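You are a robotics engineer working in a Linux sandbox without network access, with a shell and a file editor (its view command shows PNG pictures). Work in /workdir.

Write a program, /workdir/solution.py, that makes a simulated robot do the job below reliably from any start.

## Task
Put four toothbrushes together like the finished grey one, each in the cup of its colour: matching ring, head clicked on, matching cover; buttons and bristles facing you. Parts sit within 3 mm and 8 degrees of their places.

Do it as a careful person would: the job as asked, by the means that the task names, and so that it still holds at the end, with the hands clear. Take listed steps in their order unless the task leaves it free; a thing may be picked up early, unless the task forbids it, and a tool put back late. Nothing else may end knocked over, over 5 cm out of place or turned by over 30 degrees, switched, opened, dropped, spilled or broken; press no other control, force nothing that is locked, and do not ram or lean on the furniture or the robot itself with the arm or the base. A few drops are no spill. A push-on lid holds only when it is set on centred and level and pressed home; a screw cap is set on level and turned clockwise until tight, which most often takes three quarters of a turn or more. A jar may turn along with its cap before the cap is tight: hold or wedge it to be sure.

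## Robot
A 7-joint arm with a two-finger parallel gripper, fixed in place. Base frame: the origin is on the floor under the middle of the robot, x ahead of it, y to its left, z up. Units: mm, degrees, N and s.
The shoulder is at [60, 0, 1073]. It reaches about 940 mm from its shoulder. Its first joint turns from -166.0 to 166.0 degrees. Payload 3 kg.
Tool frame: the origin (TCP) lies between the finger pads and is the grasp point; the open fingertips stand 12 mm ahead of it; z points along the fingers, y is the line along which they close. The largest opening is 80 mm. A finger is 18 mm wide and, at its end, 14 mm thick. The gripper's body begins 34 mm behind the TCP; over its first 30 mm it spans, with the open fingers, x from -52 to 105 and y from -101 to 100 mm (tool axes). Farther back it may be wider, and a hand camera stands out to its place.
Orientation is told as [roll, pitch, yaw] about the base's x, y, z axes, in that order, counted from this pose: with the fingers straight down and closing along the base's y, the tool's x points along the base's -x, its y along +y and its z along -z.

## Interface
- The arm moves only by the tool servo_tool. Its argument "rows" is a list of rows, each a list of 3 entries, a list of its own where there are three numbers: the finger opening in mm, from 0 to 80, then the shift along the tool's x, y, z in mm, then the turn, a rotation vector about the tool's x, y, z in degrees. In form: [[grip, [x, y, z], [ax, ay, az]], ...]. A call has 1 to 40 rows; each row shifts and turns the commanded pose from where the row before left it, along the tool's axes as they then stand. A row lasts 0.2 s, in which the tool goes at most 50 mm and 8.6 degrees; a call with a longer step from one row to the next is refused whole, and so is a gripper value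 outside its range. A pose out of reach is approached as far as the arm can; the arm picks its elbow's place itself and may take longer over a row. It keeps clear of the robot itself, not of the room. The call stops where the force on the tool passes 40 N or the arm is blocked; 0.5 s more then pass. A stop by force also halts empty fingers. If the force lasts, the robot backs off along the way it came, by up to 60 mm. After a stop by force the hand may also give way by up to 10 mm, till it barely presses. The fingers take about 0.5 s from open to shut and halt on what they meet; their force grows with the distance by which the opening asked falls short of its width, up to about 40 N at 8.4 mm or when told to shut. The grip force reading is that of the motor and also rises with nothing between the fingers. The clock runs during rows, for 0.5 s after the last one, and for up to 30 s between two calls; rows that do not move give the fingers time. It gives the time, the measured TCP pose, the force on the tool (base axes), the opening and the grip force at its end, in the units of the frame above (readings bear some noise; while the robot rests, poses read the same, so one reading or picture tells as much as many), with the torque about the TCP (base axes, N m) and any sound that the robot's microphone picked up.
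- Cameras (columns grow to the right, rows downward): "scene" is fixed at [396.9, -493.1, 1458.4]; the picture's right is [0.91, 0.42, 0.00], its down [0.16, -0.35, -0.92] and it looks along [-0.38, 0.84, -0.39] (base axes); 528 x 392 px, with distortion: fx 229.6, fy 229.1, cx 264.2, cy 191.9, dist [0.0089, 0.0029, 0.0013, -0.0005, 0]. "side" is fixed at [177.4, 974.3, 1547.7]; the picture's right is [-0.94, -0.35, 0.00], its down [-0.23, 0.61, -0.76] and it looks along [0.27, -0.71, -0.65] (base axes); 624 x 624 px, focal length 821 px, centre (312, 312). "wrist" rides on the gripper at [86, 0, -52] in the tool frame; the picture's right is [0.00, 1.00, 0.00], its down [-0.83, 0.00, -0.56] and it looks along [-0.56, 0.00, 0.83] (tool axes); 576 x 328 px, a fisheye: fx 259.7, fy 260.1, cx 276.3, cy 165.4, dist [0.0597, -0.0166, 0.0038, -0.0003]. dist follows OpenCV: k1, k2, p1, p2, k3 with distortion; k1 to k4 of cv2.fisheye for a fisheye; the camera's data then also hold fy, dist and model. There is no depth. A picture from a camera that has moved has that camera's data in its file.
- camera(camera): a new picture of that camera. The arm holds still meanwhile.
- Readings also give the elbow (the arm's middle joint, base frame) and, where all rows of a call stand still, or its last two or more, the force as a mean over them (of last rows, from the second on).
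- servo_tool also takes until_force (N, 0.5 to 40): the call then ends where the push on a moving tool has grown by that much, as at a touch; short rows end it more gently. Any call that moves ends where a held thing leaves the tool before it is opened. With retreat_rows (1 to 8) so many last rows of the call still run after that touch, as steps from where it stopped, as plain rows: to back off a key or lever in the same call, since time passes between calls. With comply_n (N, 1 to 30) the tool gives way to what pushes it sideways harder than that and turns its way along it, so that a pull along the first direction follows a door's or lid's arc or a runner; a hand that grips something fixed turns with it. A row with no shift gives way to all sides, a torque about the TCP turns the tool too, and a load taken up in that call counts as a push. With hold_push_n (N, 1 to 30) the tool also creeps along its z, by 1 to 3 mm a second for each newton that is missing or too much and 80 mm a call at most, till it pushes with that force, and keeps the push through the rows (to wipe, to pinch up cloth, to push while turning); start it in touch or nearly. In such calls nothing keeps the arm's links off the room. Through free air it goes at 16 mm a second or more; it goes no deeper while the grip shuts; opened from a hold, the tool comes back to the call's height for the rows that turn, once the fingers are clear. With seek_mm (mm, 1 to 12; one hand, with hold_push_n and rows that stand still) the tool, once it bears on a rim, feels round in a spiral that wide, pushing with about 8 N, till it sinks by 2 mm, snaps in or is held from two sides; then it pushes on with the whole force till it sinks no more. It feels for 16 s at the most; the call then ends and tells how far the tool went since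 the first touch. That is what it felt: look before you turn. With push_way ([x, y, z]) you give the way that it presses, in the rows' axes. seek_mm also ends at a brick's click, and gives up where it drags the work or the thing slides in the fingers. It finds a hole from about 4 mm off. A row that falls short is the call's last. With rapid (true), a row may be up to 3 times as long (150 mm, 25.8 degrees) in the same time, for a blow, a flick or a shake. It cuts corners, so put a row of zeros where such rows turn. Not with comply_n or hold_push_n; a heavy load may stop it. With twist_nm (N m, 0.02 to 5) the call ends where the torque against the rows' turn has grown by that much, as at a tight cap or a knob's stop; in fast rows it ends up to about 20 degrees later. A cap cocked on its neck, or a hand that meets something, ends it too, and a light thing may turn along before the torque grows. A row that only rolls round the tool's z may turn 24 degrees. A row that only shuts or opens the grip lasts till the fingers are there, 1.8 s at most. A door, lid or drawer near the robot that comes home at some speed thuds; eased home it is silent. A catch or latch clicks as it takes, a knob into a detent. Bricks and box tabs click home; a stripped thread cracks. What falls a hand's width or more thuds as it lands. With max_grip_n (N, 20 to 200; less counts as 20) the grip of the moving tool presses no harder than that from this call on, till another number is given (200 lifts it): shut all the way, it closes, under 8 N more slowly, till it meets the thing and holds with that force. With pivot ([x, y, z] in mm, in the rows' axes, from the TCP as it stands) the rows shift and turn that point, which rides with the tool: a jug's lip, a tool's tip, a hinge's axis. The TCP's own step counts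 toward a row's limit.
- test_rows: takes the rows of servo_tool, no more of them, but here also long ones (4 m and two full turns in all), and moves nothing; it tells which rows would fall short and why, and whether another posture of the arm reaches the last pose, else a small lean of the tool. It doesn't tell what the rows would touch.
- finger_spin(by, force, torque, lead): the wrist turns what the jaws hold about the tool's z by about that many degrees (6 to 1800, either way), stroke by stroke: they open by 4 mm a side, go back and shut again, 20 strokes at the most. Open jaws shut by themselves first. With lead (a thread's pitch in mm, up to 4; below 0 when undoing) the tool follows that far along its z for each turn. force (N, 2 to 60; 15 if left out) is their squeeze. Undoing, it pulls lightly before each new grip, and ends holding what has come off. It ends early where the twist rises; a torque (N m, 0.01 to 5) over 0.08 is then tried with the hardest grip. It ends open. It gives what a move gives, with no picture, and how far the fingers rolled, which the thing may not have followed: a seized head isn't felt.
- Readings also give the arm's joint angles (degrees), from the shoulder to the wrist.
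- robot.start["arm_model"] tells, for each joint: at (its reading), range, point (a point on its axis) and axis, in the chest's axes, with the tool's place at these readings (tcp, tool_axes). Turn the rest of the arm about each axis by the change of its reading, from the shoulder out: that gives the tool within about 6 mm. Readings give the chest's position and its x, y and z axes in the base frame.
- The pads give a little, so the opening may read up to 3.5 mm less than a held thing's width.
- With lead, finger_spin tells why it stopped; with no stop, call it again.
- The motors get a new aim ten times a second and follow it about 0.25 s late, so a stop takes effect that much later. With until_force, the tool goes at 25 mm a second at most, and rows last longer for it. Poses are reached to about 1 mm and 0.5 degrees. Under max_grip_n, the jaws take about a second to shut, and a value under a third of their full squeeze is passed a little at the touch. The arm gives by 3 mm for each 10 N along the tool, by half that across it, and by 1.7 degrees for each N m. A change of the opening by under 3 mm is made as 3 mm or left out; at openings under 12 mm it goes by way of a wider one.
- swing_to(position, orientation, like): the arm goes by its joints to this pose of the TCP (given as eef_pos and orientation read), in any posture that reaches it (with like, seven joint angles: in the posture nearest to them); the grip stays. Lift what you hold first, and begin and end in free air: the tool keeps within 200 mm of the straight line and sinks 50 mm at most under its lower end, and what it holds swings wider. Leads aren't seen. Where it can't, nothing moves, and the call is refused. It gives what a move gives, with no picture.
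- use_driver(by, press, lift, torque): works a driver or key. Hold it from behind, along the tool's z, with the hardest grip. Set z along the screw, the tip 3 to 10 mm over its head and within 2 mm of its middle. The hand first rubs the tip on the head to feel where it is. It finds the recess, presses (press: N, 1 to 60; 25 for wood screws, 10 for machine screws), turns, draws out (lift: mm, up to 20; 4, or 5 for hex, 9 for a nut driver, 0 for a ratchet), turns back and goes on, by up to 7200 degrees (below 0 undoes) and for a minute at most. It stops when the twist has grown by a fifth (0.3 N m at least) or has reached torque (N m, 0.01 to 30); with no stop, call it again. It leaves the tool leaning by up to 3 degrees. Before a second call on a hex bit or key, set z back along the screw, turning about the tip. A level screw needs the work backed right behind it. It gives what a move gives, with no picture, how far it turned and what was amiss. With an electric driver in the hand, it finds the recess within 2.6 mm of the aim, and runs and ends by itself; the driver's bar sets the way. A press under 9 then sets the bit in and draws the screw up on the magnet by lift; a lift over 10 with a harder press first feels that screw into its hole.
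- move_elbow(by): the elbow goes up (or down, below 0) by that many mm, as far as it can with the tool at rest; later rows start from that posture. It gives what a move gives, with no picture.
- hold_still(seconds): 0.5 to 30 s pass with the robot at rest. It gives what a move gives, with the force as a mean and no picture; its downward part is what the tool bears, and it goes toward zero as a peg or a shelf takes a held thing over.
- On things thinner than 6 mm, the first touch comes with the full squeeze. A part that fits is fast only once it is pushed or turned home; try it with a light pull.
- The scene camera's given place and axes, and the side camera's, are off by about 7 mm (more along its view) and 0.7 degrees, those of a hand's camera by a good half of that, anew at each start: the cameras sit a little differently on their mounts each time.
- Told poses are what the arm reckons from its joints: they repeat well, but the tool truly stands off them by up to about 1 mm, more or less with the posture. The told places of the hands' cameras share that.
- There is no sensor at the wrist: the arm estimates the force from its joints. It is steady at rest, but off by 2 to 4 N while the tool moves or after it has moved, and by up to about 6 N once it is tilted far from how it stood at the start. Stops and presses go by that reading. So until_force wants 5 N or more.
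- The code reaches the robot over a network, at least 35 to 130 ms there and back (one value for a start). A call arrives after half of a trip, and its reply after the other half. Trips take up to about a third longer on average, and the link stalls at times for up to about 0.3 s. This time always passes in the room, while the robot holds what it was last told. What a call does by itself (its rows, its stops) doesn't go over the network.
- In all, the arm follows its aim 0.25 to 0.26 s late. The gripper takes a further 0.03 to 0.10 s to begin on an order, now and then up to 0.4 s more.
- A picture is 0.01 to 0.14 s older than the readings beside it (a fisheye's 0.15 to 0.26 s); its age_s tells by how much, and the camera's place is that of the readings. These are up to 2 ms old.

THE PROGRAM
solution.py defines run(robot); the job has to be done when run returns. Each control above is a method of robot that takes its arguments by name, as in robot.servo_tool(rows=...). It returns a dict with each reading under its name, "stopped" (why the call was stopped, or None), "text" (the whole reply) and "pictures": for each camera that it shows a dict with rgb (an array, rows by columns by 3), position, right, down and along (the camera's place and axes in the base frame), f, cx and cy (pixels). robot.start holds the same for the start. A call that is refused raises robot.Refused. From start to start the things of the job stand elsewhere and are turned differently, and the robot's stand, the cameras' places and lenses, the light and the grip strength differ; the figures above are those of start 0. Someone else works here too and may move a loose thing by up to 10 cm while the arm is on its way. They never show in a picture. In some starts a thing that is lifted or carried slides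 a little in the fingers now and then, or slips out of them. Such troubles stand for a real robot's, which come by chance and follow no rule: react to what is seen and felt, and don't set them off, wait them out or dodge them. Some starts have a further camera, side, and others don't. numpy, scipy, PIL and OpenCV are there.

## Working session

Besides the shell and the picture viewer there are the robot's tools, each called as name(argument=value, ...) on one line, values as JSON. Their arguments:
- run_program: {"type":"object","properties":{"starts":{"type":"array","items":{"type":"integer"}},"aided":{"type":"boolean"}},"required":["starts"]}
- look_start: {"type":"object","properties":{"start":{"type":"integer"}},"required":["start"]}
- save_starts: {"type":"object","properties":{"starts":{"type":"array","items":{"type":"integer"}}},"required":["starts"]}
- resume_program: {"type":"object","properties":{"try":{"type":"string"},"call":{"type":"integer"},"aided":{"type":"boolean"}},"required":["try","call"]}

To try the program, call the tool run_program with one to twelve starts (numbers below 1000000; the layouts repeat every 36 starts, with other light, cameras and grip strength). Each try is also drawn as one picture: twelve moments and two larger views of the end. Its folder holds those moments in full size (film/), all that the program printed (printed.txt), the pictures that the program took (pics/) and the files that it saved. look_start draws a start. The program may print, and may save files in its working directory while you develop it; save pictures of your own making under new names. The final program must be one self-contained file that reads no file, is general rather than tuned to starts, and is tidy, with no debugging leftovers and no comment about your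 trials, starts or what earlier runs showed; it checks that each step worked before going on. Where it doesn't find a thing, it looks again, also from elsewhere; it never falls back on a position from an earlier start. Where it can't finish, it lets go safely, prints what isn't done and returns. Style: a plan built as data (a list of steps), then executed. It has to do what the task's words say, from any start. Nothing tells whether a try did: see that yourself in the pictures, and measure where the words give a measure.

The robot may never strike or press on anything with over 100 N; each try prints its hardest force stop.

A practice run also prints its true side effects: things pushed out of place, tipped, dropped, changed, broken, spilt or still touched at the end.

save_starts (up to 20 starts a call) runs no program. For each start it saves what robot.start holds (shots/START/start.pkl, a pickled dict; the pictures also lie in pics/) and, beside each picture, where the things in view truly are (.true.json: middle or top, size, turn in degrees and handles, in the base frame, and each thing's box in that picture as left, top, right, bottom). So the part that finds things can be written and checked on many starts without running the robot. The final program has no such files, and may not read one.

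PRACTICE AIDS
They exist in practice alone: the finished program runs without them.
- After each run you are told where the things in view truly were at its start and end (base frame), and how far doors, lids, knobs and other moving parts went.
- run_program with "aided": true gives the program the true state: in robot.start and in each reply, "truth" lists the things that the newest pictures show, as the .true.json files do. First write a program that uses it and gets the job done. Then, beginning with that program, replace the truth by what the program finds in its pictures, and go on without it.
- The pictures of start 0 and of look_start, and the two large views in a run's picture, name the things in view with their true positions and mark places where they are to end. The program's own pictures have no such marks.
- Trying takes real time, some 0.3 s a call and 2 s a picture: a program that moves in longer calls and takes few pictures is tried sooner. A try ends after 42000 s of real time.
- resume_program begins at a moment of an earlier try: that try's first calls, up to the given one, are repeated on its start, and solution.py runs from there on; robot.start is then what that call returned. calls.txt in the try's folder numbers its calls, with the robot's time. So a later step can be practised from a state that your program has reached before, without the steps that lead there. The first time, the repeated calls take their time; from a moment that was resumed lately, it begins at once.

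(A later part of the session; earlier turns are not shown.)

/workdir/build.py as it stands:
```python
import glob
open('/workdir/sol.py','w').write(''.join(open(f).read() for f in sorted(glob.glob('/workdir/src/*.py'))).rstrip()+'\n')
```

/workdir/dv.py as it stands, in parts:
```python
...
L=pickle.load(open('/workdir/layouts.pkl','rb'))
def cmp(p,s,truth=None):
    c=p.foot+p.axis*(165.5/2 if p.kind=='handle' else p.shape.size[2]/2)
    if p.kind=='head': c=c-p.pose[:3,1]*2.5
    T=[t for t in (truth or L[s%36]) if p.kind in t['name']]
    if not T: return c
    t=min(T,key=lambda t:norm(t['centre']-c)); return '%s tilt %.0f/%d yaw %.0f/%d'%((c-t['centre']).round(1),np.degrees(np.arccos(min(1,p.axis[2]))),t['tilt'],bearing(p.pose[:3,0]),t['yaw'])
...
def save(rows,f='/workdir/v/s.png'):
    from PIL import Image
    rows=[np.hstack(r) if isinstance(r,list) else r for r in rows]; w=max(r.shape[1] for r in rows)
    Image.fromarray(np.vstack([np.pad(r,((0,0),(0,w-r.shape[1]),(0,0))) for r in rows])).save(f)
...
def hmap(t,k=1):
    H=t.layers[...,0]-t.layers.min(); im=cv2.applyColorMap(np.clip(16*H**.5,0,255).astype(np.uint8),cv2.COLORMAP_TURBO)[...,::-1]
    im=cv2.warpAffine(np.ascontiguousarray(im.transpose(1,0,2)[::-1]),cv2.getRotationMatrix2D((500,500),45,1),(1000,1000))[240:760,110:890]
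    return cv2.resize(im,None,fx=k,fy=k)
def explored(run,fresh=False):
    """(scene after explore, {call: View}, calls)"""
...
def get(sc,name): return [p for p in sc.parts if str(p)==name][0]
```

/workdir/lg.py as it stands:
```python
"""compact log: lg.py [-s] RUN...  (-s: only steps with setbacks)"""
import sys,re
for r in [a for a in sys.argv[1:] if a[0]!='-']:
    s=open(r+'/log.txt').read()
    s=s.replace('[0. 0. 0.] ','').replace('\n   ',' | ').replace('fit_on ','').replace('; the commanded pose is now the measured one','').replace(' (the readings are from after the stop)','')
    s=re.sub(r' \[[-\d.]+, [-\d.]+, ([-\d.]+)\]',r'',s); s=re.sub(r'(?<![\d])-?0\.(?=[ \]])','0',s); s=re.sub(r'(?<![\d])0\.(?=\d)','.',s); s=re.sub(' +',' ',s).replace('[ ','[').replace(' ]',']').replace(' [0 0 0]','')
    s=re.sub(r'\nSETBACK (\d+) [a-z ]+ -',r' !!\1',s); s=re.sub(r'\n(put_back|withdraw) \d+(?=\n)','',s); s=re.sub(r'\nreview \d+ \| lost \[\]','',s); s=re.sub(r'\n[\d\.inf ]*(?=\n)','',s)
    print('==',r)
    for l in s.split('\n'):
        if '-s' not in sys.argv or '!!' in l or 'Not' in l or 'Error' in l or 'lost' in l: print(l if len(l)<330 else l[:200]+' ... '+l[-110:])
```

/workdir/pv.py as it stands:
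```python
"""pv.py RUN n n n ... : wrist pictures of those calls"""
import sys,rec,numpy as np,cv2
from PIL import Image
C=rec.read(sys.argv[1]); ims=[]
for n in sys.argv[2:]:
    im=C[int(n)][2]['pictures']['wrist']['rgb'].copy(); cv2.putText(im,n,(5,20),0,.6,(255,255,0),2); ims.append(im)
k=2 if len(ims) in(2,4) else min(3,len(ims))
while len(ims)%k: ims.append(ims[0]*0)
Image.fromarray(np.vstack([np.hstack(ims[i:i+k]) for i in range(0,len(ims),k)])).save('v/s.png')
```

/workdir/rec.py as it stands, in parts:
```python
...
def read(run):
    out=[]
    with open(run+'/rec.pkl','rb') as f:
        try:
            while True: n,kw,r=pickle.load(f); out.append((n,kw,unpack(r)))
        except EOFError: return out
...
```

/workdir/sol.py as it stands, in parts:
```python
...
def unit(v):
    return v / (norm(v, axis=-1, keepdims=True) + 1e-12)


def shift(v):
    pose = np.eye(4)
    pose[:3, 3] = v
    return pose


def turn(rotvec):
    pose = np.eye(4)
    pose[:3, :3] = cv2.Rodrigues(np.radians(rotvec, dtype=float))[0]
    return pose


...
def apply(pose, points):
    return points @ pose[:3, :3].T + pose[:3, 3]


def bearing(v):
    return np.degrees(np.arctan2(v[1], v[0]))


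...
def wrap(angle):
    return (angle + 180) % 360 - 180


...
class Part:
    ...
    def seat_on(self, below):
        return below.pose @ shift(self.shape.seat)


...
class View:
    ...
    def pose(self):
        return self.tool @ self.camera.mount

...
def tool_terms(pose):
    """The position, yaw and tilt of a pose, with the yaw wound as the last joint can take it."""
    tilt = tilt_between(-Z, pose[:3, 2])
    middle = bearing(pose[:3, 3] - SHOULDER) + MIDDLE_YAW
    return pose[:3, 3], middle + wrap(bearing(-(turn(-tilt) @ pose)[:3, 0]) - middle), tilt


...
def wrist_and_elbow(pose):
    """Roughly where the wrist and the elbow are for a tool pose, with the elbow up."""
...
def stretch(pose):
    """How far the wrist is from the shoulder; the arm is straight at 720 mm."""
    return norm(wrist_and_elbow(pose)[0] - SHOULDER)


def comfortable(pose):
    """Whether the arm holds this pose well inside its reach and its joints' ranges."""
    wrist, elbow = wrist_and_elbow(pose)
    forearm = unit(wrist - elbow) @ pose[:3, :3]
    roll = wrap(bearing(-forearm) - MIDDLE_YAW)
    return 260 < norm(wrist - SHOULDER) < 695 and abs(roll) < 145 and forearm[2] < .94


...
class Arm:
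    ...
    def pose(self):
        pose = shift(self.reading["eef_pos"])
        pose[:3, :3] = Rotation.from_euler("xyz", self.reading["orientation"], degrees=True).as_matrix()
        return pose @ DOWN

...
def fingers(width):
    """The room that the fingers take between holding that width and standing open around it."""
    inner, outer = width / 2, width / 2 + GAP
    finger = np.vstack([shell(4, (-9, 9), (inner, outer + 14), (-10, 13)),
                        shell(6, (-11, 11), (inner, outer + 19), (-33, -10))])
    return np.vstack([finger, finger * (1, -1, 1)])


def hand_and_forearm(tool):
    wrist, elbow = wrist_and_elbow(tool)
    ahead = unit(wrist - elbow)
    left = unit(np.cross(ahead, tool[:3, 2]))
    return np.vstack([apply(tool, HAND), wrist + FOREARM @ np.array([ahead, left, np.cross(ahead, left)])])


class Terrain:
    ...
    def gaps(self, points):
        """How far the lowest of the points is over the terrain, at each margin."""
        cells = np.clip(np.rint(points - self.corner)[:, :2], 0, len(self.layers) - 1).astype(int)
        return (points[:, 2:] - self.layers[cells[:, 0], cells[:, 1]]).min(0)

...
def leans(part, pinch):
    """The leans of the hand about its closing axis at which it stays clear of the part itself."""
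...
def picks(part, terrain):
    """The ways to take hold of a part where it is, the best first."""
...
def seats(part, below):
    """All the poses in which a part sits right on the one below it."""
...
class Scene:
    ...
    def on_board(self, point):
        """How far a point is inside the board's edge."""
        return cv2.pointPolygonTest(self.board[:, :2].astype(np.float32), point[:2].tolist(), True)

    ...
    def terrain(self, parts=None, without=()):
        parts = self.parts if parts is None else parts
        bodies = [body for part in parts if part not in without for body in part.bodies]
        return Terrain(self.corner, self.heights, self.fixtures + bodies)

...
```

```bash
cd /workdir && cat > t18.py <<'E'
from dv import *
def path(run,n):
    C=rec.read(run); k=n-1
    while 'eef_pos' not in C[k][2]: k-=1
    a=Arm.__new__(Arm); a.reading=C[k][2]; P=a.pose
    print('from',P[:3,3],C[k][2].get('joint angles'),C[k][2].get('elbow'), 't',C[k][2]['t'])
    for g,s,r in C[n][1]['rows']:
        P=P@shift(np.array(s))@turn(np.array(r,float)); p,y,t=tool_terms(P); print('  ',p.round(0),round(y),t.round(0),round(stretch(P)))
    r=C[n][2]; print(r['t'],r['eef_pos'],r.get('joint angles'),r.get('elbow'),r['ft_force'],r['torque'],r['stopped'])
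if __name__=='__main__': path(sys.argv[1],int(sys.argv[2]))
E
python t18.py runs/015_start9 124; python t18.py runs/015_start9 178; python t18.py runs/015_start11 357; ls runs/015_start9 runs/015_start9/film; python tl.py runs/015_start11 60 80 
```

```text
from [ 491.8  385.6 1042.4] [72.9, 17.0, -22.1, 104.5, -31.4, 78.2, -57.4] [138.0, 149.1, 1352.9] t 253.4
   [ 492.  386. 1072.] 120 [-35. -20.   0.] 568
   [ 492.  386. 1072.] 120 [-35. -20.   0.] 568
   [ 465.  392. 1072.] 120 [-31. -18.   0.] 556
   [ 465.  392. 1072.] 120 [-31. -18.   0.] 556
   [ 444.  397. 1062.] 120 [-28. -16.   0.] 543
   [ 444.  397. 1062.] 120 [-28. -16.   0.] 543
   [ 416.  404. 1043.] 120 [-24. -14.   0.] 523
   [ 388.  411. 1023.] 120 [-21. -12.   0.] 502
   [ 359.  417. 1003.] 120 [-17.  -9.   0.] 481
   [331. 424. 983.] 120 [-13.  -7.   0.] 460
   [303. 431. 964.] 120 [-9. -5.  0.] 440
   [275. 438. 944.] 120 [-5. -3.  0.] 420
   [246. 445. 924.] 120 [-1. -1.  0.] 401
   [246. 445. 924.] 120 [-1. -1.  0.] 401
   [240. 446. 914.] 120 [ 0.  0. -0.] 396
   [240. 446. 914.] 120 [ 0.  0. -0.] 396
   [240. 446. 914.] 120 [ 0.  0. -0.] 396
   [240. 446. 914.] 120 [ 0.  0. -0.] 396
262.1 [240.3, 445.6, 914.3] [76.4, 3.3, -8.4, 140.9, 1.1, 35.8, -52.8] [95.0, 94.0, 1384.1] [0.2, -0.6, -0.4] [-0.02, 0.06, 0.15] None
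from [494.8 467.6 921.2] [51.0, 25.4, -4.2, 106.5, 2.1, 48.1, -184.4] [197.0, 158.8, 1323.0] t 369.5
   [495. 468. 934.] 230 [-0. -0.  0.] 555
   [495. 468. 934.] 230 [-0. -0.  0.] 555
   [495. 468. 966.] 223 [ 1.  1. -0.] 559
   [495. 468. 998.] 216 [ 2.  2. -0.] 565
   [ 495.  468. 1030.] 209 [ 3.  3. -0.] 573
   [ 495.  468. 1030.] 209 [ 3.  3. -0.] 573
   [ 495.  468. 1032.] 202 [ 4.  4. -0.] 574
   [ 495.  468. 1034.] 196 [ 5.  5. -0.] 574
   [ 495.  468. 1037.] 190 [ 6.  5. -0.] 574
   [ 495.  468. 1037.] 190 [ 6.  5. -0.] 574
   [ 495.  468. 1038.] 185 [ 7.  6. -0.] 575
   [ 495.  468. 1039.] 180 [ 8.  7. -0.] 575
   [ 495.  468. 1039.] 180 [ 8.  7. -0.] 575
   [ 495.  468. 1039.] 173 [ 9.  8. -0.] 575
   [ 495.  468. 1039.] 167 [ 9.  9. -0.] 574
   [ 495.  468. 1039.] 161 [10.  9. -0.] 574
   [ 495.  468. 1039.] 161 [10.  9. -0.] 574
   [ 495.  468. 1037.] 154 [11. 10. -0.] 574
   [ 495.  468. 1036.] 147 [13. 11. -0.] 573
   [ 495.  468. 1036.] 147 [13. 11. -0.] 573
   [ 495.  468. 1020.] 140 [14. 12. -0.] 569
   [ 495.  468. 1020.] 140 [14. 12. -0.] 569
   [ 496.  468. 1000.] 132 [15. 13. -0.] 564
   [ 496.  468. 1000.] 132 [15. 13. -0.] 564
   [496. 468. 962.] 132 [15. 13. -0.] 558
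   [496. 468. 925.] 132 [15. 13. -0.] 553
   [496. 468. 925.] 132 [15. 13. -0.] 553
   [496. 468. 925.] 132 [15. 13. -0.] 553
   [496. 468. 925.] 132 [15. 13. -0.] 553
375.8 [495.9, 468.7, 931.1] [52.6, 25.8, -10.8, 105.0, 30.6, 53.9, -108.7] [199.9, 158.0, 1321.9] [0.2, 0.0, -1.7] [0.04, 0.07, 0.09] stopped in row 28: the force on the tool passed its limit at 51 N (the readings are from after the stop); the commanded pose is now the measured one
from [ 556.3  237.3 1040.2] [11.3, 2.3, 14.5, 120.6, -0.9, 57.2, -19.1] [146.1, 37.9, 1385.9] t 772.5
   [ 556.  237. 1040.] 45 [-0. -0.  0.] 494
   [ 556.  237. 1040.] 45 [-0. -0.  0.] 494
   [ 551.  247. 1063.] 48 [-0. -0.  0.] 502
   [ 546.  257. 1086.] 51 [-0. -0.  0.] 511
   [ 546.  257. 1086.] 51 [-0. -0.  0.] 511
   [ 535.  277. 1086.] 57 [-0. -0.  0.] 511
   [ 524.  296. 1086.] 63 [-0. -0.  0.] 512
   [ 524.  296. 1086.] 63 [-0. -0.  0.] 512
   [ 510.  323. 1080.] 71 [-0. -0.  0.] 513
   [ 495.  349. 1075.] 79 [-0. -0.  0.] 515
   [ 481.  375. 1070.] 87 [-0. -0.  0.] 518
   [ 481.  375. 1070.] 87 [-0. -0.  0.] 518
   [ 469.  398. 1042.] 94 [-0. -0.  0.] 514
   [ 456.  421. 1015.] 101 [-0. -0.  0.] 513
   [444. 444. 988.] 108 [-0. -0.  0.] 514
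   [431. 467. 960.] 115 [ 0.  0. -0.] 517
   [431. 467. 960.] 115 [ 0.  0. -0.] 517
   [431. 467. 960.] 115 [ 0.  0. -0.] 517
   [431. 467. 960.] 115 [ 0.  0. -0.] 517
777.9 [431.8, 465.5, 962.3] [26.3, 17.0, 26.4, 114.9, -9.8, 50.5, -56.4] [189.9, 105.1, 1353.8] [-1.2, -0.2, 1.5] [0.07, -0.05, -0.18] stopped in row 18: the force on the tool passed its limit at 40 N (the readings are from after the stop); the commanded pose is now the measured one
runs/015_start9:
calls.txt
film
film.png
log.txt
pics
printed.txt
rec.pkl
sc.pkl
solution.py

runs/015_start9/film:
00_0s.png
01_41s.png
02_122s.png
03_179s.png
04_253s.png
05_400s.png
06_569s.png
07_881s.png
08_1036s.png
09_1211s.png
10_1488s.png
11_1689s.png
60 servo 21  t 133.6 [388.3, 583.6, 1034.8] [0.4, 39.8, 120.3] F [0.1, -1.1, 1.0] w 38.4 0.0  
61 camera 
62 servo 10 6 t 136.4 [389.2, 584.0, 1008.6] [-0.2, 40.1, 119.9] F [0.3, -2.5, 1.7] w 38.4 0.0  
63 servo 9 6 t 138.8 [388.7, 584.8, 983.8] [-0.2, 40.1, 119.9] F [0.0, -0.7, 0.4] w 38.4 0.2  
64 servo 4  t 140.4 [388.7, 584.8, 983.9] [-0.2, 40.1, 119.9] F [0.0, -0.7, 0.8] w 24.0 25.5  
65 servo 8  t 142.7 [388.7, 584.5, 1033.5] [-0.2, 40.1, 119.9] F [0.4, -1.8, -2.8] w 24.0 24.8  
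66 camera 
      66 toothbrush handle [ 388.  585. 1000.] {'yaw': -45.0, 'tilt': 0}
67 servo 25  t 148.7 [597.9, 280.2, 1042.2] [0.2, 40.0, 120.1] F [0.0, -1.5, -1.3] w 24.0 25.1  
68 camera 
      68 toothbrush handle [ 597.  280. 1009.] {'yaw': -45.0, 'tilt': 0}
69 servo 7 6 t 150.9 [598.3, 280.2, 1025.8] [0.1, 40.0, 120.1] F [-0.1, -0.9, 1.0] w 24.0 25.2  
70 servo 13 8 t 154.1 [598.1, 279.1, 991.7] [0.2, 40.0, 120.1] F [0.1, -1.9, 1.7] w 24.0 25.3 stopped in row 13: the force on the tool changed by as much as was asked; the commanded pose now lies on the row's line, as far along as the tool got 
71 servo 4  t 155.7 [598.1, 279.1, 991.7] [0.2, 40.0, 120.1] F [0.6, -2.0, 0.8] w 36.0 0.0  
72 servo 8  t 157.9 [598.2, 279.2, 1041.7] [0.2, 40.0, 120.1] F [0.1, -1.1, -0.3] w 36.0 0.1  
73 camera 
      73 toothbrush handle [597. 279. 958.] {'yaw': -45.0, 'tilt': 0}
74 test_rows 
75 servo 15  t 162.7 [570.3, 421.4, 923.9] [0.0, 0.2, 144.9] F [0.2, -1.0, -0.4] w 30.0 0.0  
76 camera 
      76 bristle cover [631. 392. 874.] {'yaw': -9.0, 'tilt': 0}
77 servo 17  t 167.1 [570.6, 421.8, 926.4] [0.2, 9.8, 74.8] F [-0.8, -1.4, -0.4] w 30.0 0.0  
78 camera 
79 servo 11  t 170.4 [570.0, 422.9, 1158.5] [-0.3, 0.3, 74.9] F [-0.1, -1.4, -0.9] w 30.0 0.2  
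80 servo 11  t 173.2 [263.7, 459.6, 1158.3] [0.2, 0.1, 44.7] F [0.4, -1.2, 0.0] w 80.0 0.2  
```

```bash
cd /workdir && cat > t19.py <<'E'
from dv import *
sc,V,C=explored('runs/015_start9')
for t in L[9]:
    if not any(k in t['name'] for k in('handle','ring','cover')): print(t)
a=Arm.__new__(Arm); a.reading=C[178][2]; P=a.pose
T=sc.terrain(without=[p for p in sc.loose if p.kind=='handle'])
print(T.gaps(hand_and_forearm(P)), T.gaps(apply(P,fingers(19))))
H=hand_and_forearm(P); cells=np.rint(H-T.corner)[:,:2].astype(int); g=H[:,2]-T.layers[cells[:,0],cells[:,1],2]; print(apply(inv(P),H[g<5]).round(0)[::5])
save([[V[175].rgb,V[177].rgb],hmap(T)])
E
python t19.py; python tl.py runs/015_start9 174 178
```

```text
{'name': 'brush head', 'centre': [314.0, 582.0, 910.0], 'size': [14.0, 19.0, 84.0], 'yaw': -45.0, 'tilt': 0, 'foot_top_z': [868.0, 952.0], 'box': [134, 212, 142, 229]}
{'name': 'brush head', 'centre': [354.0, 542.0, 910.0], 'size': [14.0, 19.0, 84.0], 'yaw': -45.0, 'tilt': 0, 'foot_top_z': [868.0, 952.0], 'box': [146, 212, 154, 229]}
{'name': 'brush head', 'centre': [393.0, 503.0, 910.0], 'size': [14.0, 19.0, 84.0], 'yaw': -45.0, 'tilt': 0, 'foot_top_z': [868.0, 952.0], 'box': [159, 213, 165, 229]}
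{'name': 'brush head', 'centre': [433.0, 463.0, 910.0], 'size': [14.0, 19.0, 84.0], 'yaw': -45.0, 'tilt': 0, 'foot_top_z': [868.0, 952.0], 'box': [171, 213, 177, 229]}
[58.14 36.3  36.3  36.3  34.18 34.18 32.05] [47.85 47.85 47.85 47.82 47.82 39.11 37.88]
[]
174 camera 
      174 marker ring [ 527.  351. 1015.] {'yaw': -178.0, 'tilt': 0}
175 test_rows 
176 servo 24  t 369.5 [494.8, 467.6, 921.2] [0.2, 0.0, -129.7] F [0.9, 1.0, -0.5] w 31.9 0.0  
177 camera 
178 servo 29  t 375.8 [495.9, 468.7, 931.1] [0.4, -19.6, 132.2] F [0.2, 0.0, -1.7] w 31.9 0.2 stopped in row 28: the force on the tool passed its limit at 51 N (the readings are from after the stop); the commanded pose is now the measured one Traceback (most recent call last):
  File "/workdir/t19.py", line 9, in <module>
    save([[V[175].rgb,V[177].rgb],hmap(T)])
           ~^^^^^
KeyError: 175
```

View /workdir/v/s.png

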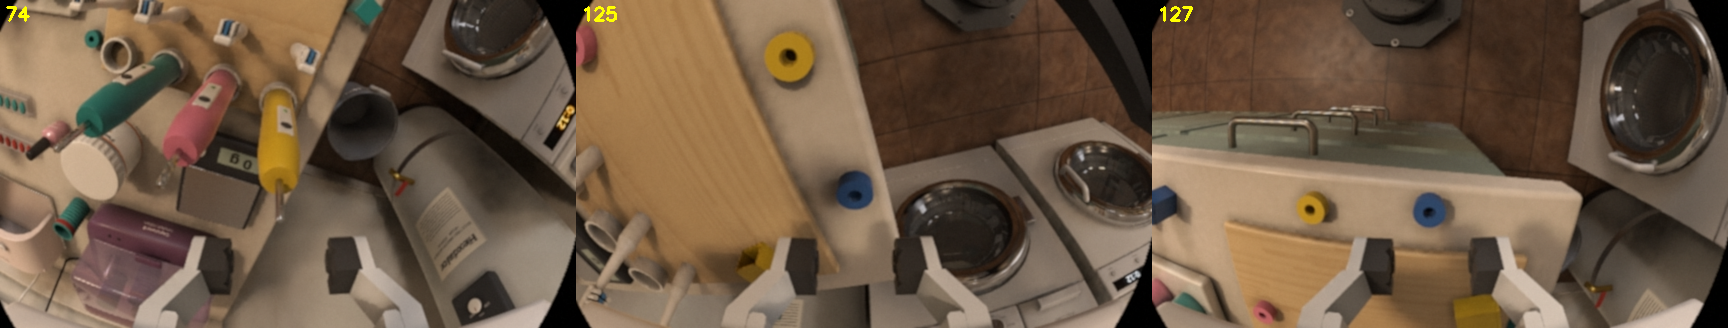

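```bash
cd /workdir && cat > t19.py <<'E'
from dv import *
for run,n in (('runs/015_start9',178),('runs/015_start9',215),('runs/015_start9',248),('runs/015_start11',357)):
    sc,V,C=explored(run)
    a=Arm.__new__(Arm); a.reading=C[n][2]; P=a.pose
    print(run,n,P[:3,3],C[n][2]['orientation'],C[n][2]['ft_force'],C[n][2]['torque'],C[n][2]['joint angles'])
    for c,st in sc.stacks.items():
        f=st[0].foot
        print('  ',c,[apply(inv(P),f+h*Z).round(0) for h in (100,135,166,228)])
E
python t19.py; python tl.py runs/015_start9 207 215; python tl.py runs/015_start11 350 362; python lg.py runs/015_start11 | cut -c1-200 | sed -n 1,40p
```

```text
runs/015_start9 178 [495.9 468.7 931.1] [0.4, -19.6, 132.2] [0.2, 0.0, -1.7] [0.04, 0.07, 0.09] [52.6, 25.8, -10.8, 105.0, 30.6, 53.9, -108.7]
   blue [array([ 182.,   52., -111.]), array([ 170.,   52., -144.]), array([ 160.,   52., -173.]), array([ 139.,   52., -231.])]
   yellow [array([135.,  54., -94.]), array([ 123.,   54., -127.]), array([ 113.,   54., -156.]), array([  92.,   55., -215.])]
   pink [array([ 88.,  56., -77.]), array([  76.,   57., -110.]), array([  66.,   57., -140.]), array([  45.,   57., -198.])]
   teal [array([ 41.,  59., -61.]), array([ 29.,  59., -94.]), array([  18.,   59., -123.]), array([  -2.,   60., -181.])]
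runs/015_start9 215 [495.3 467.6 930.8] [0.0, -19.9, 132.3] [0.3, 1.1, 0.8] [-0.18, 0.15, 0.17] [47.8, 25.2, -5.5, 105.9, 28.4, 52.5, -107.6]
   blue [array([ 181.,   50., -112.]), array([ 169.,   50., -145.]), array([ 158.,   50., -174.]), array([ 137.,   50., -233.])]
   yellow [array([134.,  52., -95.]), array([ 122.,   52., -128.]), array([ 111.,   52., -157.]), array([  90.,   52., -216.])]
   pink [array([ 87.,  55., -78.]), array([  75.,   55., -111.]), array([  64.,   55., -140.]), array([  43.,   55., -199.])]
   teal [array([ 40.,  57., -61.]), array([ 28.,  57., -94.]), array([  17.,   57., -123.]), array([  -4.,   57., -182.])]
runs/015_start9 248 [495.7 467.6 930.7] [0.1, -19.6, 132.4] [-0.8, 1.4, 0.5] [-0.3, -0.05, 0.07] [43.8, 25.2, -1.0, 105.8, 25.8, 51.9, -106.2]
   blue [array([ 181.,   51., -111.]), array([ 169.,   51., -144.]), array([ 159.,   51., -173.]), array([ 138.,   51., -232.])]
   yellow [array([134.,  53., -95.]), array([ 122.,   53., -127.]), array([ 112.,   53., -157.]), array([  91.,   53., -215.])]
   pink [array([ 87.,  56., -78.]), array([  75.,   56., -111.]), array([  65.,   56., -140.]), array([  44.,   56., -198.])]
   teal [array([ 40.,  58., -61.]), array([ 28.,  58., -94.]), array([  18.,   58., -123.]), array([  -3.,   58., -182.])]
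runs/015_start11 357 [431.8 465.5 962.3] [0.3, 0.2, 114.4] [-1.2, -0.2, 1.5] [0.07, -0.05, -0.18] [26.3, 17.0, 26.4, 114.9, -9.8, 50.5, -56.4]
   blue [array([285., -92., -13.]), array([285., -92., -48.]), array([285., -92., -79.]), array([ 285.,  -92., -141.])]
   yellow [array([238., -75., -13.]), array([238., -74., -48.]), array([238., -74., -79.]), array([ 239.,  -74., -141.])]
   pink [array([191., -57., -13.]), array([191., -57., -48.]), array([192., -57., -79.]), array([ 192.,  -56., -141.])]
   teal [array([145., -39., -13.]), array([145., -39., -48.]), array([145., -39., -79.]), array([ 145.,  -39., -141.])]
207 camera 
208 test_rows 
209 servo 12  t 432.8 [496.2, 467.9, 933.6] [-0.1, 0.0, -130.1] F [-0.2, -0.6, -1.4] w 31.1 0.1  
210 camera 
211 servo 30  t 439.7 [496.1, 467.5, 929.7] [0.7, -19.1, 132.2] F [-0.7, -0.1, 9.6] w 31.1 0.1  
212 camera 
213 servo 10 6 t 441.2 [495.7, 467.7, 929.8] [0.5, -19.1, 132.2] F [-0.5, 0.5, -0.1] w 31.1 0.1 stopped in row 4: the force on the tool changed by as much as was asked; the commanded pose now lies on the row's line, as far along as the tool got 
214 servo 16 6 t 442.5 [496.4, 467.6, 931.2] [0.0, -19.9, 132.3] F [-1.5, 2.0, 0.4] w 31.1 0.0 stopped in row 4: the force on the tool changed by as much as was asked; the commanded pose now lies on the row's line, as far along as the tool got 
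215 servo 17 6 t 443.6 [495.3, 467.6, 930.8] [0.0, -19.9, 132.3] F [0.3, 1.1, 0.8] w 31.1 0.2 stopped in row 3: the force on the tool changed by as much as was asked; the commanded pose now lies on the row's line, as far along as the tool got 
350 servo 13  t 750.8 [597.0, 395.9, 1158.5] [0.0, -0.5, -155.1] F [-0.5, -0.6, 1.2] w 80.0 0.1  
351 camera 
352 servo 8  t 753.1 [466.0, 528.3, 1157.3] [-0.3, 0.1, -155.3] F [-1.1, -0.9, 0.1] w 80.0 0.2  
353 camera 
354 servo 29  t 772.5 [556.3, 237.3, 1040.2] [-0.2, 0.1, 45.3] F [-1.1, -0.2, 0.7] w 80.0 0.1  
355 camera 
356 test_rows 
357 servo 19  t 777.9 [431.8, 465.5, 962.3] [0.3, 0.2, 114.4] F [-1.2, -0.2, 1.5] w 24.8 0.1 stopped in row 18: the force on the tool passed its limit at 40 N (the readings are from after the stop); the commanded pose is now the measured one 
358 servo 10  t 780.7 [431.5, 465.1, 1158.1] [0.0, 0.1, 114.4] F [-0.9, -0.7, 1.2] w 24.8 0.1  
359 servo 12  t 783.8 [264.0, 458.4, 1157.4] [0.3, -0.1, 45.0] F [-0.3, 0.7, 0.1] w 80.0 0.0  
360 camera 
361 servo 7  t 785.9 [360.7, 361.1, 1158.7] [-0.3, -0.1, 45.1] F [-1.0, -0.3, 1.0] w 80.0 0.0  
362 camera 
== runs/015_start11
explore 0
40.0 23.0 23.0 23.0 blue ring 22.7 [19. 19. 19. 19. 14.]
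23.0 yellow ring inf [9. 9. 9. 9. 9. 9.]
inf pink ring inf [18. 18. 18. 18. 18. 18. 18.]
inf 17.0 53.0 6.0 6.0 6.0 blue cover inf [inf 40. 40. inf inf inf inf inf inf inf inf inf inf]
inf yellow cover inf [9. 9. 9. 9. 24. 24. 24. 24. 24. 14. 14. 14. 14. 14.]
inf 6.0 teal cover inf [3. 3. 3. 3. 3. 3. 3. 3. 3. 3. 3. 3. 3. 3. 3. 3.]
blue handle blue 39 | grasp 40 134 [(0, 10), (0, 10)] | short .6 [0 -.4] | seen .61 [1. -1. -.3]
yellow handle yellow 56 | grasp 23 116 [(120, 40), (120, 40)] | short -.5 [.1 -.7] | seen .69 [-.3 -1.3 0]
set_aside blue cover 73 !!78 it is not where it was
review 79 | lost ['blue cover']
23.0 23.0 blue ring 22.3 [15. 15. 14.]
22.0 yellow ring inf [8. 8. 8. 8.]
inf pink ring inf [15. 15. 15. 15. 15.]
inf 17.0 inf 6.0 6.0 6.0 blue cover inf [5. 5. 5. 5. 5. 5. 5. 5. 5. 16. inf]
inf yellow cover inf [9. 9. 24. 24. 24. 24. 24. 14. 14. 14. 14. 14.]
inf 6.0 teal cover inf [3. 3. 3. 3. 3. 3. 3. 3. 3. 3. 3. 3. 3. 3.]
pink handle pink 107 | grasp 23 116 [(120, 40), (120, 40)] | short 1.2 [-.3 .6] | seen .75 [-.6 -.1 .3]
set_aside yellow cover 124 | grasp 12 16 [(120, 0), (30, 0)] | hold 1.0 [.1 0 -.9] | hold 1.0 [0 .1 -.8]
teal handle teal 141 | grasp 23 116 [(120, 40), (120, 40)] | short -.0 [-.2 .4] | seen .64 [-.2 -.4 -.2]
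blue ring blue 158 | grasp 22 16 [(210, 20), (75, 20)] | hold .81 [-.1 0 .1] [0 .1 0] | hold .9 [-.1 .1 .2] | track .66 [-.3 -.3 0] | short .5 [-.1 -.6] | seen .45 [.2 .1 -.6]
set_aside yellow ring 175 | grasp 8 14 [(58, 0), (60, 0)] | hold .89 [-.1 0 .2] [0 -.1 0] | hold .85 [-.1 0 .1] [0 -.5 0]
yellow ring yellow 195 | grasp 9 14 [(60, 0), (90, 0)] | hold .85 [-.1 0 -.5] [0 -.3 0] | hold .83 [-.1 0 -.5] [0 -.3 0] | track .69 [-.8 -.2 0] | short .1 [.7 -.5] | seen .49 [.2 .2 -.5]
set_aside pink ring 212 !!212 there is no room to grasp it
review 213 | lost ['yellow cover']
pink ring inf [16.]
inf 17.0 53.0 6.0 6.0 6.0 blue cover inf [5. 5. 5. 5. 5. 16. inf]
inf yellow cover inf [11. 11. 11. 11. 11. 11. 10. 10.]
inf 6.0 teal cover inf [4. 4. 4. 4. 4. 4. 4. 4. 4. 4.]
set_aside pink ring 241 | grasp 32 14 [(237, 13), (10, 30)] | hold .76 [-.1 -.1 .3] [.1 -.8 0] | hold .79 [.4 0 .6] [0 1.2 0]
pink ring pink 258 | grasp 9 14 [(50, 0), (95, 0)] | hold .85 [0 0 -.1] [0 -.1 0] | hold .97 [0 0 -.1] [0 -.1 0] | track .74 [-.4 .1 0] | short .2 [.1 .2] | seen .54 [0 -.1 .8]
teal ring teal 275 | grasp 17 15 [(220, 10), (100, 10)] | hold .6 [0 0 -.3] [0 .2 0] | hold .89 [.1 0 -.4] [0 -.1 0] | track .64 [-.4 -.2 0] | short .6 [.5 .8] | seen .48 [.1 .1 1.]
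square blue 292 | track .79 [.3 -.2 0] | spin .3
white head blue 294 | grasp 33 68 [(45, 30), (45, 30)] | hold .5 [-6.6 .1 7.3] [0 -2.9 0] | hold .34 [-.1 0 -.3] [0 -.3 0] | track .67 [0 -.2 0] | short -3.2 [.5 0] | push 20 1087.8 snap | seen .48 [.
set_aside blue cover 312 | grasp 12 16 [(82, 10), (60, 10)] | hold .99 [.1 .1 -1.5] [0 -.6 0] !!323 the arm fell short (stopped in row 19: the held thing left the tool)
6.0 6.0 6.0 blue cover inf [24. 11. 10. 4.]
inf yellow cover inf [16. 16. 11. 9. 9.]
inf 6.0 teal cover inf [3. 3. 3. 3. 3. 3. 3.]
square yellow 353 | track .87 [.6 -.5 0] | spin .5
```

```bash
cd /workdir && python t18.py runs/015_start11 323 | tail -12; python tl.py runs/015_start11 322 353 -c; python tl.py runs/015_start7 418 425; cat > t19.py <<'E'
from dv import *
sc,V,C=explored('runs/015_start2')
T=sc.terrain()
for p in sc.loose: print(p,round(p.match,2),cmp(p,2))
sc7,V7,C7=explored('runs/015_start7')
print(sc7.board, get(sc7,'pink ring').foot, sc7.on_board(get(sc7,'pink ring').foot))
save([[hmap(T),hmap(sc7.terrain())],[V7[k].rgb for k in V7 if 416<k<425]])
E
python t19.py
```

```text
   [ 445.  410. 1022.] 68 [-9.  4.  0.] 537
   [ 445.  410. 1022.] 68 [-9.  4.  0.] 537
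   [ 430.  412. 1022.] 67 [-9.  4.  0.] 529
   [ 430.  412. 1022.] 67 [-9.  4.  0.] 529
   [ 406.  414. 1000.] 65 [-9.  4.  0.] 510
   [383. 416. 977.] 63 [-9.  5.  0.] 493
   [360. 419. 955.] 62 [-9.  5.  0.] 477
   [336. 421. 932.] 60 [-9.  5.  0.] 462
   [336. 421. 932.] 60 [-9.  5.  0.] 462
   [336. 421. 932.] 60 [-9.  5.  0.] 462
   [336. 421. 932.] 60 [-9.  5.  0.] 462
711.7 [336.2, 420.8, 932.3] [38.2, 9.4, 18.9, 127.3, -4.6, 54.6, 0.4] [144.2, 101.1, 1371.9] [-0.2, -0.5, -0.4] [0.27, 0.04, 0.1] stopped in row 19: the held thing left the tool; the commanded pose is now the measured one
      322 bristle cover [632. 394. 925.] {'yaw': -8.0, 'tilt': 0}
323 None stopped in row 19: the held thing left the tool; the commanded pose is now the measured one
      327 bristle cover [375. 441. 878.] {'yaw': -66.0, 'tilt': 90}
418 servo 27  t 889.4 [486.5, 417.8, 915.2] [0.1, -0.1, -48.7] F [0.9, -0.5, -3.1] w 29.6 0.1  
419 camera 
420 servo 40  t 898.4 [485.8, 418.5, 922.6] [-0.1, 1.1, -179.6] F [-3.1, 1.3, 3.0] w 29.6 0.0  
421 servo 1  t 899.1 [485.8, 418.4, 922.6] [-0.1, 1.1, -179.6] F [-3.2, 1.4, 3.1] w 29.6 0.0  
422 camera 
      422 toothbrush handle [603. 421. 959.] {'yaw': -46.0, 'tilt': 4}
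423 servo 9 6 t 900.8 [484.8, 419.8, 919.2] [-0.3, 1.5, -179.9] F [-2.0, 1.2, -2.2] w 29.6 0.0 stopped in row 5: the force on the tool changed by as much as was asked; the commanded pose now lies on the row's line, as far along as the tool got 
424 servo 14 6 t 901.8 [485.3, 420.4, 920.1] [-0.5, 1.3, -179.9] F [-3.9, 1.1, 0.3] w 29.6 0.0 stopped in row 2: the force on the tool changed by as much as was asked; the commanded pose now lies on the row's line, as far along as the tool got 
425 servo 15 6 t 902.8 [485.2, 420.2, 920.1] [-0.4, 1.4, -179.8] F [-1.9, 0.4, 1.3] w 29.6 0.1 stopped in row 2: the force on the tool changed by as much as was asked; the commanded pose now lies on the row's line, as far along as the tool got 
yellow handle 0.75 [ 0.5 -1.   1.1] tilt 0/0 yaw -45/-45
pink handle 0.83 [-0.1 -0.4  0.6] tilt 0/0 yaw -45/-45
teal handle 0.75 [-0.5  0.2  0.7] tilt 0/0 yaw -45/-45
blue handle 0.78 [ 0.1 -0.4  0.8] tilt 0/0 yaw -45/-45
yellow cover 0.85 [-0.4 -0.3 -0.4] tilt 0/0 yaw 118/-62
pink cover 0.89 [-0.1 -0.2  0. ] tilt 0/0 yaw 50/-131
teal cover 0.86 [0.2 0.1 0.5] tilt 90/90 yaw 112/-69
blue cover 0.92 [-0.5 -0.6 -0.4] tilt 0/0 yaw 73/73
yellow ring 0.8 [ 0.1  0.5 -0.1] tilt 0/0 yaw 0/57
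pink ring 0.91 [-0.  -0.2  0.4] tilt 0/0 yaw 0/-180
teal ring 0.97 [-0.2 -0.   0. ] tilt 0/0 yaw 0/4
blue ring 0.99 [-0.  -0.2  0.3] tilt 0/0 yaw 0/-126
white head 0.6 [-0.3 -0.3 -0.1] tilt 0/0 yaw -45/-45
white head 0.52 [ 0.5 -0.5 -0.1] tilt 0/0 yaw -45/-45
white head 0.5 [-0.1 -1.  -0.1] tilt 0/0 yaw -45/-45
white head 0.36 [ 0.  -0.6 -0.1] tilt 0/0 yaw -45/-45
[[283.68 587.3  867.56]
 [446.6  442.46 867.56]
 [570.19 581.46 867.56]
 [407.27 726.31 867.56]] [485.72 418.22 859.94] -45.3403995056052
```

View /workdir/v/s.png

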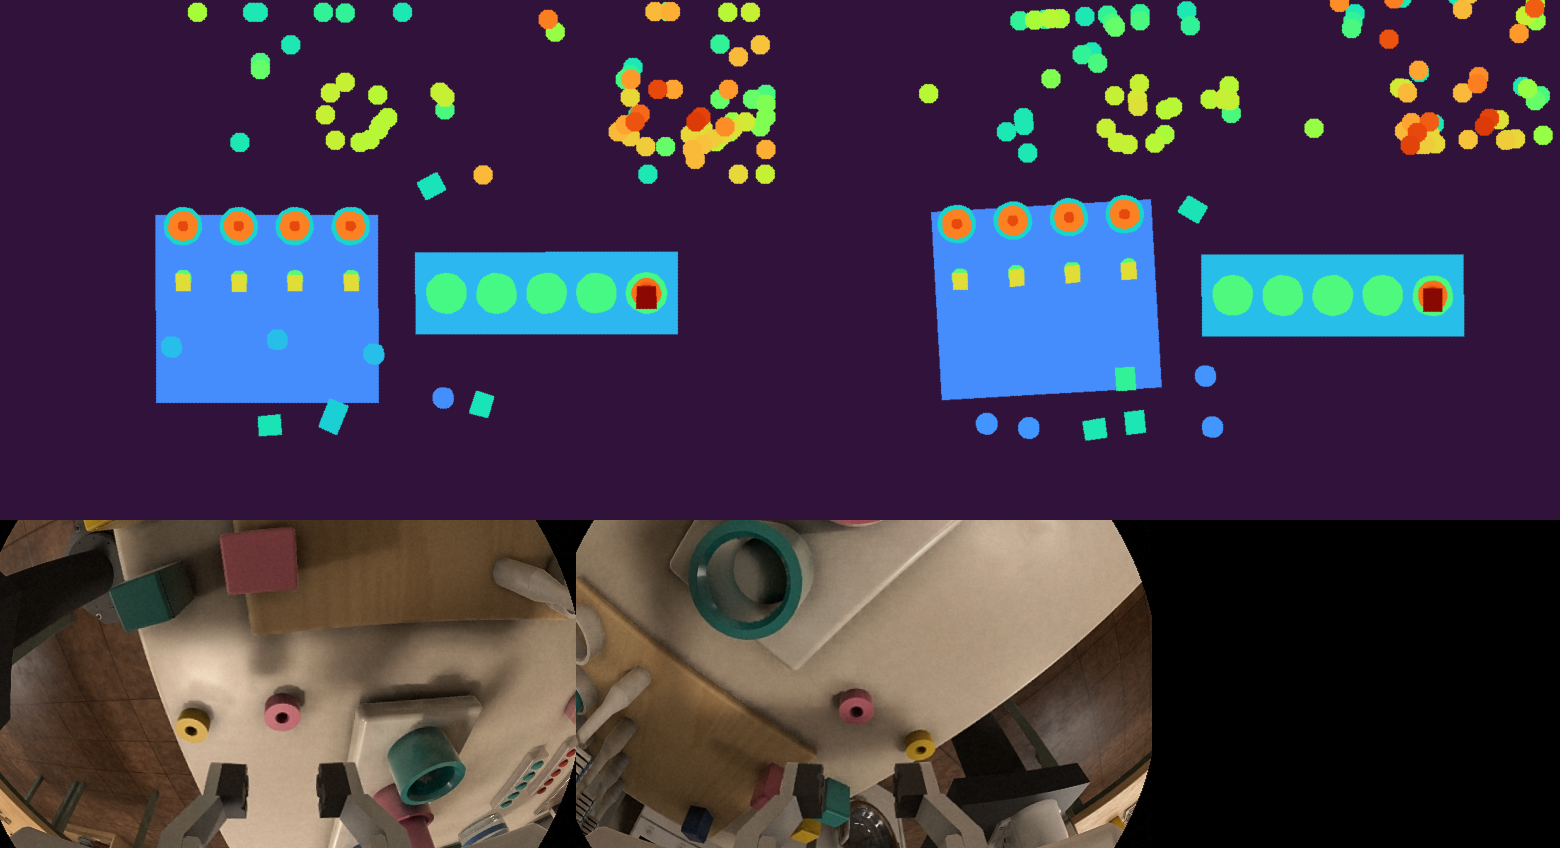

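```bash
cd /workdir && python tl.py runs/015_start11 708 713; python tl.py runs/015_start11 575 580;  python lg.py runs/015_start11 | cut -c1-200 | tail -42 | grep -v '^inf\|^[0-9]'; cat > t19.py <<'E'
from dv import *
sc,V,C=explored('runs/015_start2')
for kind in ('handle','ring'):
    for c,st in sc.stacks.items():
        p=get(sc,c+' '+kind); sc.loose.remove(p); p.pose=p.seat_on(st[-1]); st.append(p)
st=sc.stacks['blue']; h=min([p for p in sc.loose if p.kind=='head'],key=lambda p:norm(p.foot-st[0].foot))
T=sc.terrain(without=[h,*st]); P=picks(h,T); print([(round(p.cost),p.hold[2,3]) for p in P[:8]])
g=seats(h,st[-1])[0]
for p in P[:4]:
    t=g@p.hold; print(t[:3,3],T.gaps(apply(t,fingers(p.width))),T.gaps(hand_and_forearm(t)),comfortable(t))
print([(b[:,2].max().round(),b.mean(0).round()) for b in sc.fixtures[-8:]])
E
python t19.py
```

```text
708 servo 13 8 t 1421.7 [560.8, 312.4, 1093.5] [-0.5, -0.3, 45.0] F [-0.8, 0.9, 0.9] w 17.6 25.6 stopped in row 13: the force on the tool changed by as much as was asked; the commanded pose now lies on the row's line, as far along as the tool got 
709 servo 4  t 1423.3 [560.7, 312.4, 1093.5] [-0.5, -0.2, 45.0] F [-0.7, 0.8, 0.1] w 29.6 0.0  
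710 servo 8  t 1425.5 [560.5, 312.3, 1143.2] [-0.4, -0.2, 45.0] F [-0.8, -0.3, -1.6] w 29.6 0.1  
711 camera 
      711 bristle cover [ 560.  312. 1092.] {'yaw': -45.0, 'tilt': 0}
712 servo 6  t 1428.0 [560.9, 312.6, 1157.9] [-0.1, 0.1, 45.0] F [0.5, 0.8, 0.2] w 29.6 0.0  
713 servo 12  t 1431.0 [263.5, 458.2, 1158.2] [0.0, 0.1, 44.9] F [0.9, 0.5, 0.1] w 80.0 0.0  
575 servo 13  t 1198.2 [597.5, 397.0, 1158.7] [0.0, 0.1, -154.6] F [-0.6, -0.3, 0.0] w 79.6 0.0  
576 camera 
577 servo 8  t 1200.5 [465.3, 527.3, 1157.6] [0.2, 0.1, -154.8] F [-0.7, 0.0, 0.1] w 79.6 0.0  
578 camera 
579 servo 6  t 1206.5 [465.0, 527.4, 1157.9] [0.0, -0.1, -155.1] F [0.1, -0.1, 0.7] w 79.6 0.1  
580 servo 23  t 1211.7 [264.1, 459.1, 1158.4] [0.3, -0.1, 45.1] F [-0.2, 0.5, 0.0] w 79.6 0.1  
square yellow 386 | track .86 [.1 -.1 0] | spin -.1
white head yellow 388 | grasp 6 68 [(45, 0), (45, 0)] | hold .27 [.1 0 .1] [0 .1 0] | hold .22 [.6 0 .5] [0 .7 0] | track .62 [.1 -.1 0] | short 7.0 [.5 .2] | short 6.2 [-.8 -.5] | push 20 1087.2 snap
square pink 407 | track .78 [.2 -.2 0] | spin -1.3
set_aside blue cover 409 | grasp 32 14 [(114, 20), (150, 20)] | hold .67 [-.3 .1 -.7] [0 .1 0] | hold .63 [-.3 .1 -.7]
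white head pink 426 | grasp 6 68 [(45, 0), (45, 0)] | hold .35 [-.1 0 -.3] [0 -.1 0] | hold .17 [.4 0 .2] [0 .6 0] | track .63 [.2 -.1 0] | short 6.8 [.2 .2] | short 6.8 [-.3 -.1] | push 20 1087.6 sna
set_aside yellow cover 445 | grasp 17 18 [(41, 12), (120, 10)] | hold .53 [.1 -.1 -.9] [0 -.2 0] | hold .45 [-.2 0 -.9] [0 -.4 0]
square teal 465 | track .83 [.1 .1 0] | spin .1
white head teal 467 | grasp 6 68 [(45, 0), (45, 0)] | hold .29 [.2 0 0] [0 .3 0] | hold .15 [-.1 0 -.1] | track .61 [.1 -.1 0] | short 6.6 [.5 .1] | short 6.5 [.2 0] | push 20 1087.4 snap | seen .32 [
set_aside teal cover 486 | grasp 20 26 [(93, 14), (150, 10)] | hold .96 [-.3 -.1 -.1] [0 -.9 .2] | hold .94 [-.3 -.1 -.2] [0 -1. 0]
blue cover blue 503 !!503 there is no room to grasp it
review 504 | lost ['yellow cover']
blue cover inf [19.]
set_aside blue cover 532 | grasp 22 23 [(59, 10), (90, 10)] | hold .98 [0 0 -.1] [0 .9 0] | hold .99 [-.1 0 0] [0 .8 0]
blue cover blue 549 !!549 there is no room to grasp it
yellow cover inf [3.]
set_aside yellow cover 578 !!578 there is no room to grasp it
yellow cover inf [3.]
set_aside yellow cover 607 !!607 there is no room to grasp it
yellow cover inf [3.]
set_aside yellow cover 636 !!636 there is no room to grasp it
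yellow cover inf [3.]
set_aside yellow cover 665 !!665 there is no room to grasp it
pink cover pink 694 | grasp 6 16 [(44, 0), (45, 0)] | hold 1.0 [.1 0 0] | hold .99 [0 0 .1] | short .3 [.9 .7] | seen .92 [.2 0 .4] [0 0 1.3]
teal cover teal 711 !!711 there is no room to grasp it
teal cover inf [inf]
teal cover teal 740 !!740 there is no room to grasp it
teal cover inf [inf]
teal cover teal 769 !!769 there is no room to grasp it
teal cover inf [inf]
teal cover teal 798 !!798 there is no room to grasp it
Not done: the blue brush lacks its cover.
Not done: the yellow brush lacks its cover.
Not done: the teal brush lacks its cover.

[(12, 68.0), (16, 70.99999999999704), (20, 76.0), (24, 78.99999999999704), (44, 68.0), (48, 70.99999999999704), (52, 76.0), (53, 78.99999999999704)]
[ 668.5   209.32 1087.38] [193.66 190.13 190.13  96.14  81.13  -6.33 -31.21] [19.09 19.09 19.09 19.09 15.02 15.02 10.95] False
[ 668.5   209.32 1090.38] [196.66 193.13 193.13  99.14  84.13  -3.33 -28.21] [22.09 22.09 22.09 22.09 18.02 18.02 13.95] False
[ 668.5   209.32 1095.38] [201.66 198.13 198.13 104.14  89.13   1.67 -23.21] [27.09 27.09 27.09 27.09 23.02 23.02 18.95] False
[ 668.5   209.32 1098.38] [204.66 201.13 201.13 107.14  92.13   4.67 -20.21] [30.09 30.09 30.09 30.09 26.02 26.02 21.95] False
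[(875.0, array([633., 245., 875.])), (901.0, array([704., 174., 888.])), (1010.0, array([704., 174., 977.])), (1041.0, array([ 704.,  174., 1026.])), (1019.0, array([ 704.,  174., 1015.])), (1055.0, array([ 704.,  174., 1039.])), (1103.0, array([ 701.,  171., 1091.])), (1106.0, array([ 701.,  171., 1091.]))]
```

```bash
cd /workdir && cat >> t19.py <<'E'
for p in P[:1]:
    for t in (h.pose@p.hold,g@p.hold):
        w,e=wrist_and_elbow(t); f=unit(w-e)@t[:3,:3]; print(tool_terms(t),w,e,f,stretch(t),wrap(bearing(-f)-45))
print(list(leans(h,PINCHES['head'][0])))
E
python t19.py | tail -3; python - <<'E'
import rec,numpy as np
np.set_printoptions(suppress=True,linewidth=200,precision=1)
C=rec.read('/workdir/runs/015_start2'); m=C[0][2]['arm_model']; print(m)
E
```

```text
(array([505.48, 393.45, 935.91]), 45.0732631109462, array([-28.32,  28.25,   0.  ])) [ 548.57  443.33 1150.96] [ 265.98  186.9  1244.96] [-0.9  -0.05 -0.44] 664.3196279821864 -41.91475250178314
(array([ 668.5 ,  209.32, 1087.38]), 45.14004718216174, array([-28.35,  28.22,   0.  ])) [ 688.9   296.21 1293.85] [ 341.94  132.79 1172.01] [-0.49 -0.32 -0.81] 729.4010031993436 -11.563804378422304
[-140, -130, -120, -110, -100, -90, -80, -70, -60, -50, -40, -30, -20, -10, 0, 10, 20, 30, 40, 50, 60, 70, 80, 90, 100, 110, 120]
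{'at': [58.65, -18.5, 1.64, 127.38, 0.55, 71.13, 60.02], 'range': [[-164.0, 164.0], [-99.0, 99.0], [-164.0, 164.0], [6.0, 174.0], [-164.0, 164.0], [-33.0, 179.0], [-209.0, 119.0]], 'point': [[60.0, 0.0, 0.0], [60.0, 0.0, 0.0], [7.8, -85.6, 299.7], [46.5, -17.6, 325.8], [240.7, 320.6, 279.6], [240.7, 320.6, 279.6], [284.6, 396.9, 172.6]], 'axis': [[0.0, 0.0, 1.0], [-0.854, 0.5203, 0.0], [-0.1651, -0.271, 0.9483], [-0.8678, 0.4969, -0.0091], [0.4727, 0.8196, -0.3236], [-0.8663, 0.4996, -0.0001], [0.0, -0.0002, -1.0]], 'slides': [False, False, False, False, False, False, False], 'tcp': [284.6, 396.8, 72.6], 'tool_axes': [[-1.0, -0.0001, 0.0], [-0.0001, 1.0, -0.0002], [0.0, -0.0002, -1.0]]}
```

```bash
cd /workdir && cat >> t19.py <<'E'
t=h.pose@PINCHES['head'][0].pose; print(t[:3,3],T.gaps(apply(t,fingers(12.5))),T.gaps(hand_and_forearm(t)),comfortable(t))
H=hand_and_forearm(t); cells=np.rint(H-T.corner)[:,:2].astype(int); g=H[:,2]-T.layers[cells[:,0],cells[:,1],0]; print(apply(inv(t),H[g<1]).round(0)[::5])
E
python t19.py | tail -8
```

```text
 [  13. -101.  -73.]
 [  13. -101.  -40.]
 [  19. -101.  -80.]
 [  19. -101.  -46.]
 [  19.  -94.  -87.]
 [  19.  -94.  -53.]
 [  19.  -87.  -73.]
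 [  19.  -87.  -40.]]
```

```bash
cd /workdir && python - <<'E'
from dv import *
for t in L[11]:
    if 'cover' in t['name'] or 'ring' in t['name']: print(t['name'],t['centre'],t['yaw'],t['tilt'])
E
python tl.py runs/015_start11 79 620 -c | grep cover; python pv.py runs/015_start11 556 562 564 570
```

```text
marker ring [361.0, 477.0, 872.0] 161.0 0
bristle cover [347.0, 357.0, 878.0] -84.0 18
marker ring [317.0, 402.0, 869.0] -26.0 41
bristle cover [316.0, 513.0, 882.0] -45.0 0
marker ring [455.0, 238.0, 864.0] 85.0 0
bristle cover [431.0, 318.0, 870.0] -150.0 90
marker ring [407.0, 423.0, 872.0] -108.0 0
bristle cover [570.0, 422.0, 874.0] -15.0 0
      136 bristle cover [431. 318. 921.] {'yaw': -150.0, 'tilt': 90}
      138 bristle cover [405. 370. 929.] {'yaw': 121.0, 'tilt': 90}
      144 bristle cover [ 460.  513. 1039.] {'yaw': 140.0, 'tilt': 92}
      146 bristle cover [402. 530. 884.] {'yaw': 42.0, 'tilt': 131}
      322 bristle cover [632. 394. 925.] {'yaw': -8.0, 'tilt': 0}
      327 bristle cover [375. 441. 878.] {'yaw': -66.0, 'tilt': 90}
      421 bristle cover [375. 441. 928.] {'yaw': -66.0, 'tilt': 90}
      423 bristle cover [464. 447. 929.] {'yaw': -31.0, 'tilt': 89}
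      429 bristle cover [465. 447. 878.] {'yaw': -31.0, 'tilt': 90}
      460 bristle cover [403. 529. 936.] {'yaw': 35.0, 'tilt': 128}
      462 bristle cover [369. 440. 926.] {'yaw': 118.0, 'tilt': 150}
      467 bristle cover [375. 432. 882.] {'yaw': 122.0, 'tilt': 180}
      498 bristle cover [346. 357. 928.] {'yaw': -84.0, 'tilt': 18}
      500 bristle cover [413. 549. 932.] {'yaw': -30.0, 'tilt': 1}
      506 bristle cover [386. 537. 878.] {'yaw': -95.0, 'tilt': 90}
      546 bristle cover [396. 362. 929.] {'yaw': 0.0, 'tilt': 91}
      552 bristle cover [397. 361. 878.] {'yaw': 0.0, 'tilt': 90}
```

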